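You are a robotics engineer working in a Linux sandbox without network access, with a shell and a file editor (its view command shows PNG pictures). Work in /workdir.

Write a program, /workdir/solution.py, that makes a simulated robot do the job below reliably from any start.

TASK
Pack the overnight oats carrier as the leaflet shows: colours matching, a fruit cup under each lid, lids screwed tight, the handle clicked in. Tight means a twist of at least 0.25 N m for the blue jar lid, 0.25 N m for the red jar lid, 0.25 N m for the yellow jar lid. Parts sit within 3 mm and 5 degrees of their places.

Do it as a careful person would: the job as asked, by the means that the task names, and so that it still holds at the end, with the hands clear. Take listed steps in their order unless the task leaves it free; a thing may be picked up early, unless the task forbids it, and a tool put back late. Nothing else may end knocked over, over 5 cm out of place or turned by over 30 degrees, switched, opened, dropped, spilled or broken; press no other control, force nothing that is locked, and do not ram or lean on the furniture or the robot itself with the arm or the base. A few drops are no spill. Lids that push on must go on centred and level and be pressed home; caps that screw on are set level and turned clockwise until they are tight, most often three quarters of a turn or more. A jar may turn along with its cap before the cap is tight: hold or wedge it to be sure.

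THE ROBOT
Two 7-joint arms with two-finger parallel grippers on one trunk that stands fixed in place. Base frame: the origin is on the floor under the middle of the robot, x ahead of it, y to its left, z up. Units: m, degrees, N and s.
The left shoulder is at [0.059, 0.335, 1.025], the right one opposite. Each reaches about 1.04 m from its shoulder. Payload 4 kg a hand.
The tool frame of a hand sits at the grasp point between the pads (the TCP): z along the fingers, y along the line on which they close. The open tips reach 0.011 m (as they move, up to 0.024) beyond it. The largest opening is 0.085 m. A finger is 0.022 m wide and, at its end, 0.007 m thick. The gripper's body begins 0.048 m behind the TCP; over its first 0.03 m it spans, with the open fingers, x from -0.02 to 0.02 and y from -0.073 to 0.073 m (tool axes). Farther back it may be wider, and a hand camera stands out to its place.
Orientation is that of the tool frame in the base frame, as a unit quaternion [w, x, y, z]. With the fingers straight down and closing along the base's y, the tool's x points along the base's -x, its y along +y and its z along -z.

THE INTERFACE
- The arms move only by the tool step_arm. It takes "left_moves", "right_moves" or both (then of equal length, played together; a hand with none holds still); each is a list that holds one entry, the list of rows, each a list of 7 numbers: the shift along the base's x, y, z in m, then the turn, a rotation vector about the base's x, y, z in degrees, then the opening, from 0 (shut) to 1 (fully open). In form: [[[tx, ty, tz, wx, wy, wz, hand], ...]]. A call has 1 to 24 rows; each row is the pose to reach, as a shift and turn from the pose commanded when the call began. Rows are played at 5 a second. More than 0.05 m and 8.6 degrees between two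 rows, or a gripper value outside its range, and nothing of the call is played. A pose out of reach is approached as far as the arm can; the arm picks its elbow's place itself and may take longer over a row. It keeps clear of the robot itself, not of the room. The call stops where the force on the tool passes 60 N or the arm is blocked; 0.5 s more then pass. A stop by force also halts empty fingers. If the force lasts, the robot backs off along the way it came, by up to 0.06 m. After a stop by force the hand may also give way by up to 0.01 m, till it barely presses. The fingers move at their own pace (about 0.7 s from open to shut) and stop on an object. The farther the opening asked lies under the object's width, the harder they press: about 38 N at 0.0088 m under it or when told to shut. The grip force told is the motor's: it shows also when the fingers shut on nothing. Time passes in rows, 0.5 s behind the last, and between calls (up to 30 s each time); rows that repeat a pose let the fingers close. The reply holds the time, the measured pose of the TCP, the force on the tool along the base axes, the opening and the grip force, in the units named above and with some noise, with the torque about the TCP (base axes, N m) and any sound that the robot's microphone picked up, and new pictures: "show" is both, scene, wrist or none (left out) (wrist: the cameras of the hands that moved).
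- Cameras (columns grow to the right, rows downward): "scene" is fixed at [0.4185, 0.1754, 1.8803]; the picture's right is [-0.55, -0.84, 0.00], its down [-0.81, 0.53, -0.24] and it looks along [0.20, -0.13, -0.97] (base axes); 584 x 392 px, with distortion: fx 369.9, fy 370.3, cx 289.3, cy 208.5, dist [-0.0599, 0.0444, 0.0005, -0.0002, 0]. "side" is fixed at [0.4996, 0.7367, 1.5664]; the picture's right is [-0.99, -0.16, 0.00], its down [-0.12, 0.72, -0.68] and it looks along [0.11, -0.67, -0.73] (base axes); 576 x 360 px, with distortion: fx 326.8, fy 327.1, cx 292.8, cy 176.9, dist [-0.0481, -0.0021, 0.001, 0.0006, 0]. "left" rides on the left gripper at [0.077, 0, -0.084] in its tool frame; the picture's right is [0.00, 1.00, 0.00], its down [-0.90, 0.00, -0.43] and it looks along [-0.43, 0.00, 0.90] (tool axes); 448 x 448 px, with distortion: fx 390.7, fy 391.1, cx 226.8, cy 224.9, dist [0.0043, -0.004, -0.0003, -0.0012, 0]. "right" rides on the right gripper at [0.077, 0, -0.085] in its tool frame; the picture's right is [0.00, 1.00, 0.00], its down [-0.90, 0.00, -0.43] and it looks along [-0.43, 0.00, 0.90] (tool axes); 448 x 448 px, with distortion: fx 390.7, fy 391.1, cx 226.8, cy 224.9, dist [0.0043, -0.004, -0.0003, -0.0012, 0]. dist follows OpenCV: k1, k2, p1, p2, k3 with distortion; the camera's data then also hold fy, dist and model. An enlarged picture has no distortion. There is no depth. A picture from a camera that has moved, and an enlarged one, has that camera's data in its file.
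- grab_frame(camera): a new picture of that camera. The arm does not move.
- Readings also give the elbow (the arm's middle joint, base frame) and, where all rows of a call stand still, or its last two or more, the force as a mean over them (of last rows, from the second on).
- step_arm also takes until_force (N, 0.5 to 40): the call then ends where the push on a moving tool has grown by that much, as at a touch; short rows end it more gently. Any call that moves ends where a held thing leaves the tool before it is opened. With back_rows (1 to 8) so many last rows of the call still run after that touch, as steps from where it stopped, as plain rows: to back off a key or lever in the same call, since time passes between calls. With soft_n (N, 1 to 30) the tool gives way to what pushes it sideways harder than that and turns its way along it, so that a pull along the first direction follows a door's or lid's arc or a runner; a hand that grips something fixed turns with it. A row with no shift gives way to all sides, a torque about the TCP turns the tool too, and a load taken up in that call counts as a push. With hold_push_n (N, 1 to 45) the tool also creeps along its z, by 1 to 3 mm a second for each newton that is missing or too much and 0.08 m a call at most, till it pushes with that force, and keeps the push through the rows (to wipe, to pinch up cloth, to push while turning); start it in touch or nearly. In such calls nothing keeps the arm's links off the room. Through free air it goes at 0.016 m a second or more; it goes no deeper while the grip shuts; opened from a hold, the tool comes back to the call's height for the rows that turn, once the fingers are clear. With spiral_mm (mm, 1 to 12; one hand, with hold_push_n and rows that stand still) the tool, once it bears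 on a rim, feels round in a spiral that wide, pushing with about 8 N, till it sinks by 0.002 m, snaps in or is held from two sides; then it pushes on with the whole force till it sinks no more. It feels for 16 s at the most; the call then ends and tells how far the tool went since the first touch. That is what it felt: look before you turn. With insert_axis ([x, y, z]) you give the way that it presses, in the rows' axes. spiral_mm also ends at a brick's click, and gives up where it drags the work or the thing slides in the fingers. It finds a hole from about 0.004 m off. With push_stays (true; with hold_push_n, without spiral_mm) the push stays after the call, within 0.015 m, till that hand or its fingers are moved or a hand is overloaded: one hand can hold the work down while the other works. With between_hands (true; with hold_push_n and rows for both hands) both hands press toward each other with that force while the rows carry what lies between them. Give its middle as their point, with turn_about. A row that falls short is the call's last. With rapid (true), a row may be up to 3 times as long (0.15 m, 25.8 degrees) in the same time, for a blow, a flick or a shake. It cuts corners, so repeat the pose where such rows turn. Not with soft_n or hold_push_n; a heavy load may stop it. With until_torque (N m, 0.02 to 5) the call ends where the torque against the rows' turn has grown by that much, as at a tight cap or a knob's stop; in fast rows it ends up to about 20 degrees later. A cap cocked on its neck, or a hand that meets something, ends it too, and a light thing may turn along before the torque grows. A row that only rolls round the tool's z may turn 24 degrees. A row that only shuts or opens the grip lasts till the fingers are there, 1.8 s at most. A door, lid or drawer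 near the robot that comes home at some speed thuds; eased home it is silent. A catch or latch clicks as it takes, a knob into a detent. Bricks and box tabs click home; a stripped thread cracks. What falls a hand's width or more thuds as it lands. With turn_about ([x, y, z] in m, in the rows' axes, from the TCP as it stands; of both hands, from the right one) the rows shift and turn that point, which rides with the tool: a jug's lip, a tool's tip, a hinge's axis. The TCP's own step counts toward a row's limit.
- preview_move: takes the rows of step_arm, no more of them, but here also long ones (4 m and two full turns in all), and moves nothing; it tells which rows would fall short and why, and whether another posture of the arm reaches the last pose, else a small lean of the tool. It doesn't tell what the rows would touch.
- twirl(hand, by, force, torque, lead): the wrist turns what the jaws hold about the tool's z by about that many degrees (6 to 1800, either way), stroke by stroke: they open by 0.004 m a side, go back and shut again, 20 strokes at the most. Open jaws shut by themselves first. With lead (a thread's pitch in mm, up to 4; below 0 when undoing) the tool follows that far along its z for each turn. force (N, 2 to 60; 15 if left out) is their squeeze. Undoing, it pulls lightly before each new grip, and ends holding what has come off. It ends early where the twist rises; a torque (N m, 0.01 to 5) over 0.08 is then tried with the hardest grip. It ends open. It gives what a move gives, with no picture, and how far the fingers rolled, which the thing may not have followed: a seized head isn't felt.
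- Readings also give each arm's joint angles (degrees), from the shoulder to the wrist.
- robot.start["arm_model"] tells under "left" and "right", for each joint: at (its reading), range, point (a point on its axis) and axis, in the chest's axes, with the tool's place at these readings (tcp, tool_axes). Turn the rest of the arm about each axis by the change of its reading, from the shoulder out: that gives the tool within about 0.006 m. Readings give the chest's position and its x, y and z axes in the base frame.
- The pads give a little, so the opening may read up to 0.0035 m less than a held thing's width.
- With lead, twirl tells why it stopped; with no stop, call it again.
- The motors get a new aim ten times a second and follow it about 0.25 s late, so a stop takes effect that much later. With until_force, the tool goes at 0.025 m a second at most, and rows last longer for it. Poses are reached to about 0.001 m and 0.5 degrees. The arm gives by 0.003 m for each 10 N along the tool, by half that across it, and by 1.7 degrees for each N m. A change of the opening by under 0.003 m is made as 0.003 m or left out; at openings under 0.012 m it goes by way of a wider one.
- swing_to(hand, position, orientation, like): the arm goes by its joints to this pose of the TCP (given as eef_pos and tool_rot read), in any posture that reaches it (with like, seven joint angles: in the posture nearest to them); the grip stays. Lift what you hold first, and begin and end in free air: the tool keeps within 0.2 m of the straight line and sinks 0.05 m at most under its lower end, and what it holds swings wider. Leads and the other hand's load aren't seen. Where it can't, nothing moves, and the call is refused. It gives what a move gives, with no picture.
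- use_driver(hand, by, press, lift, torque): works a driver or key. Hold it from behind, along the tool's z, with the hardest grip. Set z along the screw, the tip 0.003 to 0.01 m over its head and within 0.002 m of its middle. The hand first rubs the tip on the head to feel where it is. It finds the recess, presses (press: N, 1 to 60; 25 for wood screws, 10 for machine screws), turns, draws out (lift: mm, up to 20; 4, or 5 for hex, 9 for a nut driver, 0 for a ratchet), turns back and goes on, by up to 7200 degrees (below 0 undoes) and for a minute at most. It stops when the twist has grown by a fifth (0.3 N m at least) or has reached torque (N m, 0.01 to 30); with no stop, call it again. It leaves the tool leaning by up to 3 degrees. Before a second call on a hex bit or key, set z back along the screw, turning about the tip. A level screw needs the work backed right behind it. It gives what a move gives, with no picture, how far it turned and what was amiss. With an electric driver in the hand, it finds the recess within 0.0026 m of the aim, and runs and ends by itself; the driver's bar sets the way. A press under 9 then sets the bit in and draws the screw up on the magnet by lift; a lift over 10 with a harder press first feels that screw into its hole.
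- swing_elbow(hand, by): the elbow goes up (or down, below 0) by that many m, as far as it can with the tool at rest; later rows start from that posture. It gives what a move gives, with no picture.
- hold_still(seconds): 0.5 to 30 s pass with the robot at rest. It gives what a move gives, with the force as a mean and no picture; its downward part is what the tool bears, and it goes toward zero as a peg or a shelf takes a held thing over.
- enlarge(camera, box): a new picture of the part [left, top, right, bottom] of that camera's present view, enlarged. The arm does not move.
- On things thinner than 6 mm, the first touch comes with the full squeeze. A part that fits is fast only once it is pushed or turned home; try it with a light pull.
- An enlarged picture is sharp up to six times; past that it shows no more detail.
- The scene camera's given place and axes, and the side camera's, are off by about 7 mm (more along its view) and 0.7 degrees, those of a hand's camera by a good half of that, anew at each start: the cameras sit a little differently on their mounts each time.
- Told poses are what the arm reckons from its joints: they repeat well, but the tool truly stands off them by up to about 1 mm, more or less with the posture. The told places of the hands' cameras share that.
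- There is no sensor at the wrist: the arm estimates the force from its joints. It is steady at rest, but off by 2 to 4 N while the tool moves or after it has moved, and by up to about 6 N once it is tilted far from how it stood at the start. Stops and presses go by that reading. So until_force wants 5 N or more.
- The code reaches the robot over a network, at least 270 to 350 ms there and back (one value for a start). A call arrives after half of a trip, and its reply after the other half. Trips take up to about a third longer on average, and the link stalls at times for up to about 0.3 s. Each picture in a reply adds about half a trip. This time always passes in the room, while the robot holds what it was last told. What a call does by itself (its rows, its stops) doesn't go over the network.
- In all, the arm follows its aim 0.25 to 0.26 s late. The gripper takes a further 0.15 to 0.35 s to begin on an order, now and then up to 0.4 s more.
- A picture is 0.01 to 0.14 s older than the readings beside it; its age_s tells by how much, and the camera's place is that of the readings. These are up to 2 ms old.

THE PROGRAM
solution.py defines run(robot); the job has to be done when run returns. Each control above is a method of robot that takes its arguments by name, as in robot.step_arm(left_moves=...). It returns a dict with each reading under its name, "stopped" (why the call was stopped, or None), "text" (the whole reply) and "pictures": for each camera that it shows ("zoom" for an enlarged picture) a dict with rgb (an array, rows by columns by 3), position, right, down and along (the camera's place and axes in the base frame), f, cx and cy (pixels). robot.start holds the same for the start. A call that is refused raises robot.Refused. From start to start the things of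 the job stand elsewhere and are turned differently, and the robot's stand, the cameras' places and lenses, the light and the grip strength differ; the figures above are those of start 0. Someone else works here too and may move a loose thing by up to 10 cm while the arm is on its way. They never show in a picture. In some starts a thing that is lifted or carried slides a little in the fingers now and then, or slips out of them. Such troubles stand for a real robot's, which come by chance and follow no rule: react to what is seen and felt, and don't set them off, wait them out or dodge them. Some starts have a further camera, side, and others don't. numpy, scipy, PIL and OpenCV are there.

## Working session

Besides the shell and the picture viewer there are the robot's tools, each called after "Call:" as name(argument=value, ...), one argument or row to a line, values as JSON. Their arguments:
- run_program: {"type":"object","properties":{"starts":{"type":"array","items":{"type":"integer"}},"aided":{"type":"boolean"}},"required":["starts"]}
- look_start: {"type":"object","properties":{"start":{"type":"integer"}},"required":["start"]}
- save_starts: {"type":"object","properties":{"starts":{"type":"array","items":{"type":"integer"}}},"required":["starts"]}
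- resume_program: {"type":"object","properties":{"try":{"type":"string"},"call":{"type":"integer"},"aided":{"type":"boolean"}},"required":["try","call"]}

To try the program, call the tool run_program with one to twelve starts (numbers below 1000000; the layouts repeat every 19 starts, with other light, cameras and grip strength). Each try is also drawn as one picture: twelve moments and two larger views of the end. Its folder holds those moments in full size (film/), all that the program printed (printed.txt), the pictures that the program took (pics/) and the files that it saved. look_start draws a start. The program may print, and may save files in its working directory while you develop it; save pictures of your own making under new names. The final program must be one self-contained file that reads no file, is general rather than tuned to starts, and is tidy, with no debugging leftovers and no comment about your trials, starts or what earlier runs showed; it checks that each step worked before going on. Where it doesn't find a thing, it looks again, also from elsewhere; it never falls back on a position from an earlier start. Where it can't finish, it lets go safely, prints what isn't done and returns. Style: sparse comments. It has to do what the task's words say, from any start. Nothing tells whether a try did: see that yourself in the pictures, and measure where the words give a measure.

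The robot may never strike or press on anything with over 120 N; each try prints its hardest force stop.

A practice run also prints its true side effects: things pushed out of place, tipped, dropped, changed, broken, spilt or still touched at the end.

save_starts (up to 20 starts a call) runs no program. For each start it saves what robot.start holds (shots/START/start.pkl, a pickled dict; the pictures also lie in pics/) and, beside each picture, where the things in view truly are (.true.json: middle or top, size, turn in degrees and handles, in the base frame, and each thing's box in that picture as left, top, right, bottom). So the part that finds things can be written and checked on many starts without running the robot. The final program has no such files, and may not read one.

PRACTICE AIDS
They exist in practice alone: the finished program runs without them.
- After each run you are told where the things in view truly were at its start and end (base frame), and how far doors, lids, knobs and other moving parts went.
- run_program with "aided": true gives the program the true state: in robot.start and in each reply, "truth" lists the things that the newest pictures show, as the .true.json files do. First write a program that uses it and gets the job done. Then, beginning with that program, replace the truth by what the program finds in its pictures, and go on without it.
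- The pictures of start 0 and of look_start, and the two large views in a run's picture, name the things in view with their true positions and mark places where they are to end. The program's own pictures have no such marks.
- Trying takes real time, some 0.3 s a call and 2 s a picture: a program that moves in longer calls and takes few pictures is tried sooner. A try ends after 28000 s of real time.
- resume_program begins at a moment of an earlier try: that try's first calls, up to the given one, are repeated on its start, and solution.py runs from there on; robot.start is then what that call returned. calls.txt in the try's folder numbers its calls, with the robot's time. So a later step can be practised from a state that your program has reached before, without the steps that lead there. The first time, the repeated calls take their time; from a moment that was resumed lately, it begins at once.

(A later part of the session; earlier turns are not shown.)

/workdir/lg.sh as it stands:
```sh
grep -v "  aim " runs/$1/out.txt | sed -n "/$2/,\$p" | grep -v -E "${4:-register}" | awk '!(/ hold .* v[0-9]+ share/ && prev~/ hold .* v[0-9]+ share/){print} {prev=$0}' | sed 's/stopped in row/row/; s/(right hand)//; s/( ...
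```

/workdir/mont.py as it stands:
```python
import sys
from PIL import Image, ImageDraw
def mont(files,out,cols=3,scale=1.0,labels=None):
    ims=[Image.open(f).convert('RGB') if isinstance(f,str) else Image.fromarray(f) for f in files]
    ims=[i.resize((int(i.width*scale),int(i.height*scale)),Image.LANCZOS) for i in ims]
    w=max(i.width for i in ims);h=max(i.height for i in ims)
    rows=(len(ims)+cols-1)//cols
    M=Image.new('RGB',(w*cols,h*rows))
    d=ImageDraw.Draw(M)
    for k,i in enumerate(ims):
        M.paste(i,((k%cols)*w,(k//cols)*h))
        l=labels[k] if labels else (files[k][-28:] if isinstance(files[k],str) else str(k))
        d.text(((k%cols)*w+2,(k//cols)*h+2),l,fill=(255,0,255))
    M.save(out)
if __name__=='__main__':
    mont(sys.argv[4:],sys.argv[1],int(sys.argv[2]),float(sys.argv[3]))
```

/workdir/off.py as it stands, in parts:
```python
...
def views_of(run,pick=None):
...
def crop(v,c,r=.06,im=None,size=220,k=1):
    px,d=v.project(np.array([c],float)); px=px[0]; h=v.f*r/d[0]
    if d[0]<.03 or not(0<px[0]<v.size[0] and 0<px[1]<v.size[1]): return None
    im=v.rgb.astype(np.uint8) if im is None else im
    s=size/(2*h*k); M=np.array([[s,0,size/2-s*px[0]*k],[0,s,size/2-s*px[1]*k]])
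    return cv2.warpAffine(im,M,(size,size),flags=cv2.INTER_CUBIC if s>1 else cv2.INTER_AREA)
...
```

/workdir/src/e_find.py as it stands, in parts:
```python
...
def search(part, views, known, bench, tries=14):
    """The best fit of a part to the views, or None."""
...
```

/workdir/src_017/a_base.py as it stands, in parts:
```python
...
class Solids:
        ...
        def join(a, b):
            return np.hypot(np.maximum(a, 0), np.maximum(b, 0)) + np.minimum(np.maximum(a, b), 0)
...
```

```bash
cd /workdir; ./lg.sh 018_start47 "SNAP pack red jar" 24 "track|locate"; echo; ./lg.sh 018_start55 "SNAP pack left ice" 50 "track|locate"; cat runs/018_start47/calls.txt | sed -n '78,100p' | cut -c1-200
```

```text
96 SNAP pack red jar
101 inspect red jar v39 share 0.91 n 214 w 2 [516.3 288.4 764.2] tilt 90.0 yaw -9.4 err [-1.7 1.4 -0.8] 89
101 seated 342.4 5.22 90.1
101 plan red jar right spare 1 target 0 of 1 cost 2.08 pick 0.84 g 0.57 [-13.81 0. 56.16] 45.0
104 pick red jar v40 share 0.92 n 86 w 1 [517.8 287. 765.3] tilt 89.3 yaw 164.3 err [-0.2 -0. 0.3] 89
105 right {'until_force': 9} F [-1.8 -0.6 0.1] T [-0.05 0.01 -0.08] gap 57.3 
106 gripped 50.8 38.4 [-1.9 -0.6 0.2]
107 right {} F [-0.6 0.6 -0.2] T [-0.17 0.01 -0.35] gap 41.2 row 6 : the held thing left the tool
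107 TROUBLE red jar it could not be lifted
108 right {} F [-0.7 0.5 -0.2] T [-0.15 0.01 -0.33] gap 57.3 heard: thud
175 SNAP pack red jar
260 TROUBLE red jar it was not found
260 SNAP pack red jar
345 TROUBLE red jar it was not found
345 SNAP pack red jar
430 TROUBLE red jar it was not found
430 SNAP pack red jar
515 TROUBLE red jar it was not found
515 SNAP pack red jar
600 TROUBLE red jar it was not found
600 SNAP pack red jar
685 TROUBLE red jar it was not found
685 SNAP pack red jar
770 TROUBLE red jar it was not found

337 SNAP pack left ice pack
342 inspect left ice pack v102 share 0.94 n 169 w 2 [809.1 318.1 783. ] tilt 0.0 yaw 74.4 err [ 0.1 0.1 -0. ] 0
342 seated 285.37 -6.19 15.43
342 plan left ice pack left spare 1 target 0 of 1 cost 1.09 pick 0.29 g 0.57 [ 0. 1.72 12.42] 15.0
344 pick left ice pack v103 share 0.96 n 88 w 1 [809.4 317.7 782.8] tilt 0.1 yaw 74.7 err [ 0.4 -0.3 -0.2] 0
345 left {'until_force': 9} F [-0.6 -0.6 -0.8] T [-0.01 -0.12 -0.12] gap 76.9 
346 gripped 70.0 29.5 [ 0.2 0.4 -0.7]
348 hold left ice pack v104 share 0.88 n 58 w 1 [809.4 317.2 813.8] tilt 0.2 yaw 74.6 err [-0.6 0.2 -0.2] 0
348 hold change [-0.36 0.18 0.23 0.04 -0.38 0.03] 70.0
348 align 284.97 15.16
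349 left {} F [ 0.7 -1.5 0.5] T [ 0.08 0.16 -0.06] gap 60.8 row 12 : the held thing left the tool
349 TROUBLE left ice pack the left arm was stopped: row 12 : the held thing left the tool; the commanded pose is now the measured one
357 SNAP pack left ice pack
362 inspect left ice pack v109 share 0.96 n 171 w 2 [764.5 112.7 772.3] tilt 67.2 yaw 101.8 err [ 0.5 -0.3 0.3] 67
362 seated 80.68 -16.86 68.19
362 plan left ice pack left spare 1 target 18 of 43 cost 11.25 pick 0.79 g 0.53 [ 0. 13.7 7.6] 75.0
364 pick left ice pack v110 share 0.71 n 52 w 1 [764.5 113. 772.4] tilt 66.9 yaw 101.6 err [ 0.5 -0. 0.4] 67
365 left {'until_force': 9} F [ 0.9 -0.6 0.6] T [-0.1 0.18 -0.15] gap 76.9 
366 gripped 70.0 29.6 [-0.6 -0.7 0. ]
368 hold left ice pack v111 share 0.61 n 28 w 1 [765. 112.3 804.3] tilt 66.5 yaw 101.6 err [ 0. -0.7 0.3] 67
368 slid left ice pack v111 share 0.62 n 28 w 1 [765.2 112.3 804.5] tilt 66.3 yaw 101.6 err [ 0.2 -0.7 0.5] 67
368 hold change [ 0.76 0.02 -0.61 -0.05 -0.36 0.2 ] 70.0
368 align 228.5 26.21
368 TROUBLE left ice pack there is no free way
369 hold left ice pack v112 share 0.60 n 28 w 1 [764.9 112.4 803.9] tilt 66.5 yaw 101.7 err [-0.1 -0.6 0.9] 67
369 slid left ice pack v112 share 0.61 n 28 w 1 [764.9 112.4 804.1] tilt 66.4 yaw 101.7 err [-0.1 -0.6 1.1] 67
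369 hold change [ 0.01 0. -0.02 0. 0. 0.05] 70.0
369 align 228.26 26.2
369 TROUBLE left ice pack there is no free way
369 TROUBLE left ice pack there is no place to set it down
369 TROUBLE left ice pack there is no place to set it down
369 TROUBLE left ice pack there is no place to set it down
369 TROUBLE left ice pack there is no place to set it down
369 TROUBLE left ice pack there is no place to set it down
369 TROUBLE left ice pack there is no place to set it down
369 STOPPED the left ice pack could not be packed
370 left {'until_force': 7} F [-1.3 -1.1 -0.2] T [-0.01 -0.03 -0.13] gap 70.0 row 9 : touch
78 188.7 s enlarge
79 193.2 s step_arm
80 198.0 s step_arm
81 198.4 s enlarge
82 203.2 s step_arm
83 204.9 s step_arm
84 206.6 s step_arm
85 207.0 s enlarge
86 213.2 s step_arm
87 214.4 s step_arm
88 214.8 s enlarge
89 216.1 s step_arm
90 216.4 s enlarge
91 217.7 s step_arm
92 218.1 s enlarge
93 222.6 s step_arm
94 224.6 s step_arm
95 226.5 s step_arm
96 226.9 s enlarge
97 229.6 s step_arm
98 230.0 s enlarge
99 234.9 s step_arm
100 239.4 s step_arm
```

View /workdir/runs/018_start47/film.png

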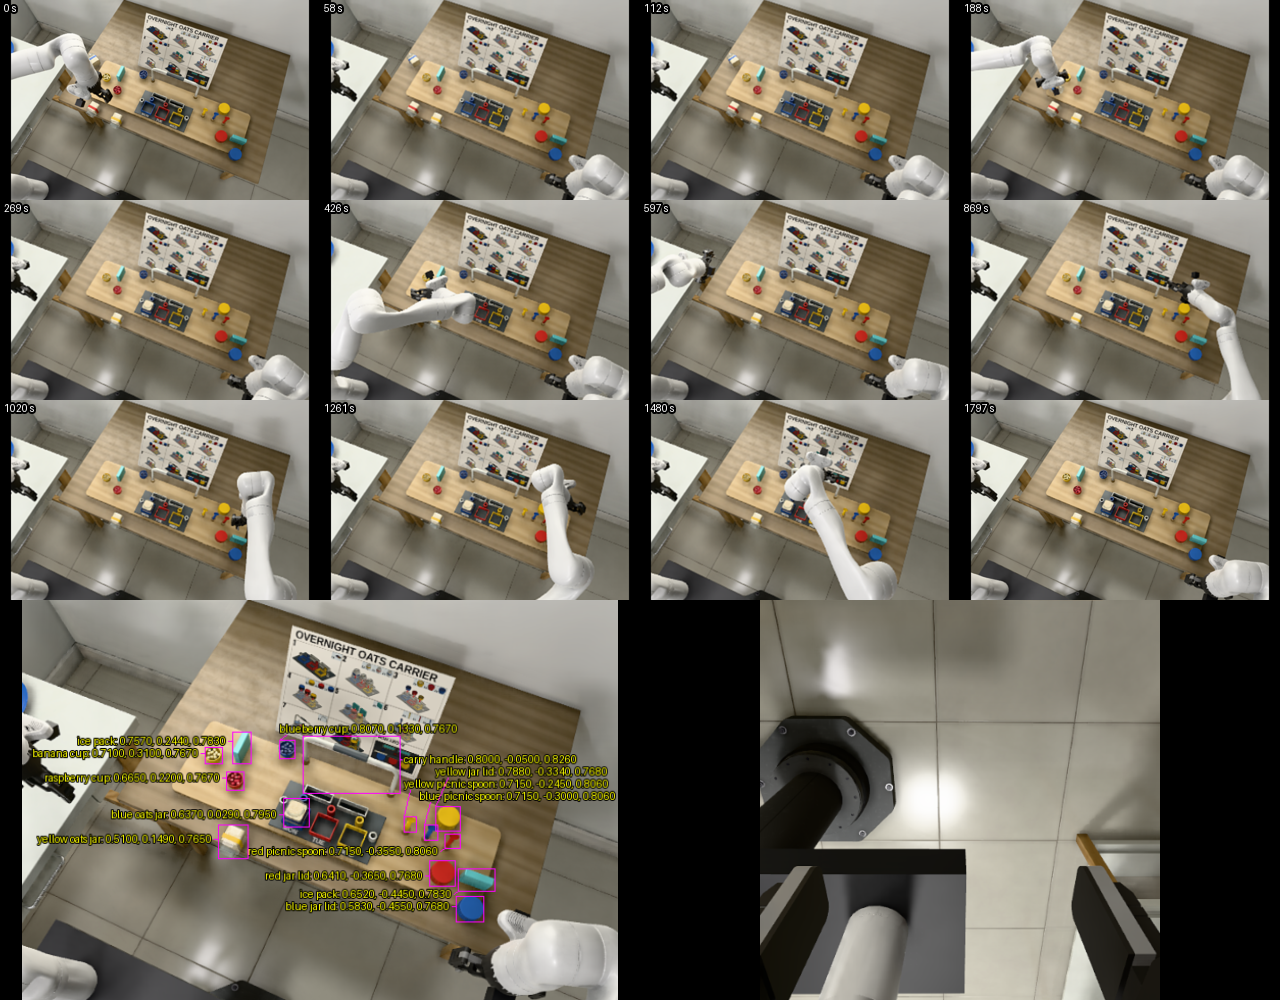

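```bash
cd /workdir && ./lg.sh 018_start45 "SNAP pack red spoon" 40 "track|moved"; ls runs/018_start45/film runs/018_start45/pics | head -30
```

```text
388 SNAP pack red spoon
393 inspect red spoon v123 share 0.88 n 100 w 2 [ 716. -204.5 805.6] tilt 0.0 yaw 2.6 err [ 1. 0.5 -0.4] 0
393 seated 303.86 -6.24 4.54
393 plan red spoon right spare 1 target 0 of 1 cost 2.2 pick 0.62 g 0.08 [ 0. -7. 105.12] 30.0
395 pick red spoon v124 share 0.78 n 39 w 1 [ 715.6 -204.2 805.6] tilt 0.2 yaw 1.8 err [ 0.6 0.8 -0.4] 0
396 right {'until_force': 9} F [-1.4 -2.3 0.4] T [ 0.21 -0.23 -0.14] gap 12.7 
397 gripped 6.0 37.3 [-1.1 -2.3 0.5]
399 hold red spoon v125 share 0.80 n 45 w 1 [ 715.2 -204.4 843.8] tilt 0.2 yaw 1.8 err [ 0.2 0.6 -0.2] 0
399 hold change [-0.09 0.03 0.01 0.01 -0.01 0.03] 6.0
399 align 304.81 3.76
400 right {} F [-1. -2.5 1.3] T [ 0.2 -0.04 -0.08] gap 0.0 heard: thud | row 13 : the held thing left the tool
400 TROUBLE red spoon the right arm was stopped: row 13 : the held thing left the tool; the commanded pose is now the measured one
402 locate red spoon NOT FOUND
409 locate red spoon NOT FOUND
415 locate red spoon NOT FOUND
422 locate red spoon NOT FOUND
429 locate red spoon NOT FOUND
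454 locate red spoon NOT FOUND
461 locate red spoon NOT FOUND
467 locate red spoon NOT FOUND
474 locate red spoon NOT FOUND
500 locate red spoon NOT FOUND
507 locate red spoon NOT FOUND
513 locate red spoon NOT FOUND
520 locate red spoon NOT FOUND
520 SNAP pack red spoon
520 locate red spoon NOT FOUND
546 locate red spoon NOT FOUND
553 locate red spoon NOT FOUND
559 locate red spoon NOT FOUND
566 locate red spoon NOT FOUND
592 locate red spoon share 0.52 n 90 w 3 [687.9 -5.1 784.4] tilt 114.9 yaw 20.1 err [-0.1 0.9 0.4] 63
598 inspect red spoon v214 share 0.64 n 47 w 1 [689.2 -6.1 783.1] tilt 116.8 yaw 21.9 err [ 1.2 -0.1 -0.9] 63
598 locate red spoon NOT FOUND
598 locate red spoon NOT FOUND
604 locate red spoon NOT FOUND
611 locate red spoon NOT FOUND
617 locate red spoon NOT FOUND
624 locate red spoon NOT FOUND
649 locate red spoon NOT FOUND
runs/018_start45/film:
00_0s.png
01_55s.png
02_156s.png
03_251s.png
04_399s.png
05_780s.png
06_965s.png
07_1327s.png
08_1634s.png
09_2014s.png
10_2748s.png
11_2894s.png

runs/018_start45/pics:
000_left.json
000_left.png
000_right.json
000_right.png
000_scene.json
000_scene.png
000_side.json
000_side.png
006_zoom.json
006_zoom.png
009_zoom.json
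009_zoom.png
011_zoom.json
011_zoom.png
014_zoom.json
```

```bash
cd /workdir && grep -E "(locate|inspect) red spoon.*share|plan red spoon" runs/018_start45/out.txt | cut -c1-170 | tail -22; cat > vc.py <<'EOF'
"vc.py cols size radius x y z run:i,j ; crops round a point"
from off import *
ims=[];lab=[]; size=int(sys.argv[2]); r=float(sys.argv[3]); c=[float(x) for x in sys.argv[4:7]]
for a in sys.argv[7:]:
    run,idx=a.split(':'); idx=[int(i) for i in idx.split(',')]
    V,arms,tr=views_of(run,idx)
    for i in idx:
        m=crop(V[i],c,r,None,size)
        if m is not None: ims.append(m); lab.append(f'{run} v{i}')
mont(ims,'v/a.png',int(sys.argv[1]),1,lab)
EOF
python3 vc.py 3 330 0.09 0.688 -0.006 0.784 018_start45:126,127,128,129,213,214
```

```text
[1275 2795s 4590] plan red spoon left spare 0.5 target 0 of 43 cost inf pick inf g 0.0 [ 0.   12.12 95.  ] 60.0
[1275 2795s 4590] plan red spoon left spare 0.1 target 0 of 43 cost inf pick inf g 0.0 [ 0.   12.12 95.  ] 60.0
[1281 2815s 4612] inspect red spoon v528 share 0.76 n 44 w 1 [688.9  -8.8 785.2] tilt 124.5 yaw -18.0 err [ 0.9 -2.8  1.2] 63
[1281 2815s 4613] plan red spoon left spare 1 target 0 of 45 cost inf pick inf g 0.0 [ 0.   12.12 95.  ] 60.0
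[1281 2815s 4613] plan red spoon left spare 0.5 target 0 of 45 cost inf pick inf g 0.0 [ 0.   12.12 95.  ] 60.0
[1281 2815s 4613] plan red spoon left spare 0.1 target 0 of 45 cost inf pick inf g 0.0 [ 0.   12.12 95.  ] 60.0
[1287 2834s 4637] inspect red spoon v530 share 0.72 n 41 w 1 [689.6  -8.  783.5] tilt 125.5 yaw -23.0 err [ 1.6 -2.  -0.5] 63
[1287 2834s 4637] plan red spoon left spare 1 target 0 of 45 cost inf pick inf g 0.0 [ 0.   12.12 95.  ] 60.0
[1287 2834s 4637] plan red spoon left spare 0.5 target 0 of 45 cost inf pick inf g 0.0 [ 0.   12.12 95.  ] 60.0
[1287 2834s 4637] plan red spoon left spare 0.1 target 0 of 45 cost inf pick inf g 0.0 [ 0.   12.12 95.  ] 60.0
[1293 2852s 4662] inspect red spoon v532 share 0.66 n 37 w 1 [689.7  -8.3 783.8] tilt 124.1 yaw -21.7 err [ 1.7 -2.3 -0.2] 63
[1293 2852s 4662] plan red spoon left spare 1 target 0 of 45 cost inf pick inf g 0.0 [ 0.   12.12 95.  ] 60.0
[1293 2852s 4662] plan red spoon left spare 0.5 target 0 of 45 cost inf pick inf g 0.0 [ 0.   12.12 95.  ] 60.0
[1293 2852s 4662] plan red spoon left spare 0.1 target 0 of 45 cost inf pick inf g 0.0 [ 0.   12.12 95.  ] 60.0
[1299 2871s 4686] inspect red spoon v534 share 0.75 n 42 w 1 [689.4  -8.5 784.5] tilt 124.8 yaw -24.5 err [ 1.4 -2.5  0.5] 63
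[1299 2871s 4687] plan red spoon left spare 1 target 0 of 45 cost inf pick inf g 0.0 [ 0.   12.12 95.  ] 60.0
[1299 2871s 4687] plan red spoon left spare 0.5 target 0 of 45 cost inf pick inf g 0.0 [ 0.   12.12 95.  ] 60.0
[1299 2871s 4687] plan red spoon left spare 0.1 target 0 of 45 cost inf pick inf g 0.0 [ 0.   12.12 95.  ] 60.0
[1305 2889s 4709] inspect red spoon v536 share 0.68 n 38 w 1 [689.8  -8.5 783.1] tilt 126.1 yaw -23.8 err [ 1.8 -2.5 -0.9] 63
[1305 2889s 4710] plan red spoon left spare 1 target 0 of 45 cost inf pick inf g 0.0 [ 0.   12.12 95.  ] 60.0
[1305 2889s 4710] plan red spoon left spare 0.5 target 0 of 45 cost inf pick inf g 0.0 [ 0.   12.12 95.  ] 60.0
[1305 2889s 4710] plan red spoon left spare 0.1 target 0 of 45 cost inf pick inf g 0.0 [ 0.   12.12 95.  ] 60.0
```

View /workdir/v/a.png

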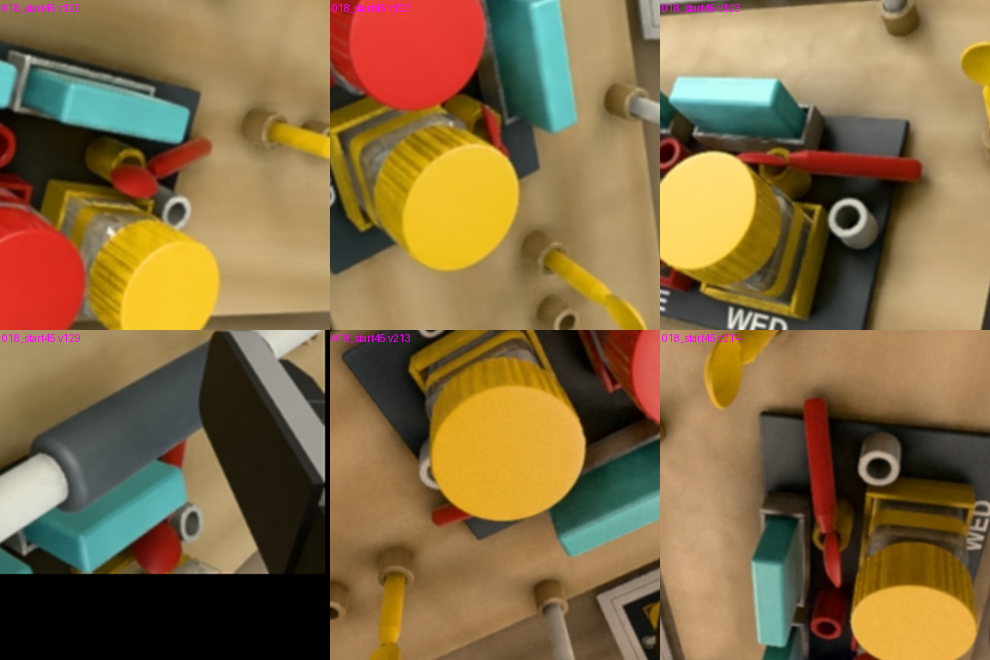

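```bash
cd /workdir && cat > slips.py <<'EOF'
import glob,re,sys
for f in sorted(glob.glob('runs/0[1-9][0-9]_start*/out.txt')):
    if int(f[5:8])<int(sys.argv[1]): continue
    L=[l for l in open(f) if '  aim ' not in l]
    for i,l in enumerate(L):
        if 'TROUBLE' in l and re.search('left the tool|not be lifted|not in the hand',l):
            name=' '.join(l.split('TROUBLE')[1].split()[:2])
            n=name if 'handle' not in name else 'handle'
            before=[x for x in L[:i] if re.search(f'(hold|pick) {n}.* share',x)][-1]
            after=[x for x in L[i:] if re.search(f'(inspect|locate) {n}.* share',x)][:1]
            row=re.findall(r'row (\d+)',L[i-1]+l)[:1]
            g=lambda x:re.search(r'w \d+ (\[.*?\]) tilt ([\d.]+)',x).groups()
            print(f[5:-8],name,before.split('] ')[1].split()[0],'row',row,g(before),'->',after and g(after[0]), 'calls',after and int(after[0].split()[0][1:])-int(l.split()[0][1:]))
EOF
python3 slips.py 10; grep -c "" /dev/null; grep -h "hold change" runs/01[78]*/out.txt | awk '{gsub(/[\[\]]/," "); if ($6*$6+$7*$7+$8*$8>9) print}' | head -20
```

```text
013_start6 yellow cup pick row [] ('[709.  388.2 767.4]', '0.3') -> ('[618.  358.  767.5]', '0.0') calls 8
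014_start3 red lid hold row ['6'] ('[ 635.9 -142.2  806.5]', '0.2') -> ('[ 634.2 -127.9  768.7]', '0.0') calls 8
017_start0 yellow cup pick row ['4'] ('[710.3 310.7 767.2]', '0.0') -> ('[709.4 310.2 766.6]', '0.0') calls 8
017_start23 blue cup hold row ['5'] ('[740.5 254.5 791.5]', '0.5') -> ('[738.5 240.2 767.2]', '4.1') calls 8
017_start23 red cup hold row ['4'] ('[710.5 330.6 790.8]', '0.4') -> ('[621.  195.9 771.8]', '14.5') calls 8
017_start23 red spoon pick row [] ('[ 714.8 -254.2  805.8]', '0.3') -> ('[ 715.2 -254.8  801.7]', '2.8') calls 8
017_start26 yellow jar hold row ['4'] ('[631.  293.3 790.1]', '0.5') -> ('[627.6 283.3 789.7]', '0.0') calls 8
017_start28 yellow cup hold row ['8'] ('[710.8 310.1 791.6]', '0.6') -> ('[693.4 288.4 768. ]', '0.0') calls 8
017_start6 left ice hold row ['5'] ('[599.7 285.4 813. ]', '0.1') -> ('[637.8 318.7 763.7]', '90.0') calls 8
018_start41 right ice pick row ['5'] ('[ 758.4 -380.4  749.1]', '89.8') -> ('[ 753.3 -374.3  749.3]', '90.0') calls 8
018_start45 yellow jar hold row ['7'] ('[631.8 293.8 820. ]', '0.2') -> ('[648.9 256.3 794.5]', '47.9') calls 8
018_start45 red spoon hold row ['13'] ('[ 715.2 -204.4  843.8]', '0.2') -> ('[687.9  -5.1 784.4]', '114.9') calls 192
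018_start47 red jar pick row ['6'] ('[517.8 287.  765.3]', '89.3') -> [] calls []
018_start55 left ice hold row ['12'] ('[809.4 317.2 813.8]', '0.2') -> ('[764.7 112.8 772.8]', '66.5') calls 8
0
 396 1005s 2699     hold change   -1.43  -0.08 -22.58   0.03  -0.04   0.32  69.9
 105 242s 490     hold change   -0.46  -0.13 -30.63  -0.22   0.21  -0.25  46.8
 462 1193s 2913     hold change  -1.82  2.7  -1.41  0.9   1.03  0.32  19.6
 102 234s 488     hold change   0.01 -0.07 -5.4  -0.05  0.01  0.16  50.9
 312 787s 2150     hold change    0.79  -1.36 -21.79  -2.55  -0.95   0.16  17.9
 132 306s 607     hold change  -3.19  1.94  0.2   6.66  6.62  1.81  46.4
 84 183s 324     hold change  -0.24 -0.05 -6.1  -0.08  0.2  -0.1   50.7
 67 162s 310     hold change  -0.12  0.3  -3.28 -2.18 -0.06  0.06  50.0
 85 207s 378     hold change   -1.38  -5.01 -22.78   5.11   0.12   1.9   50.0
```

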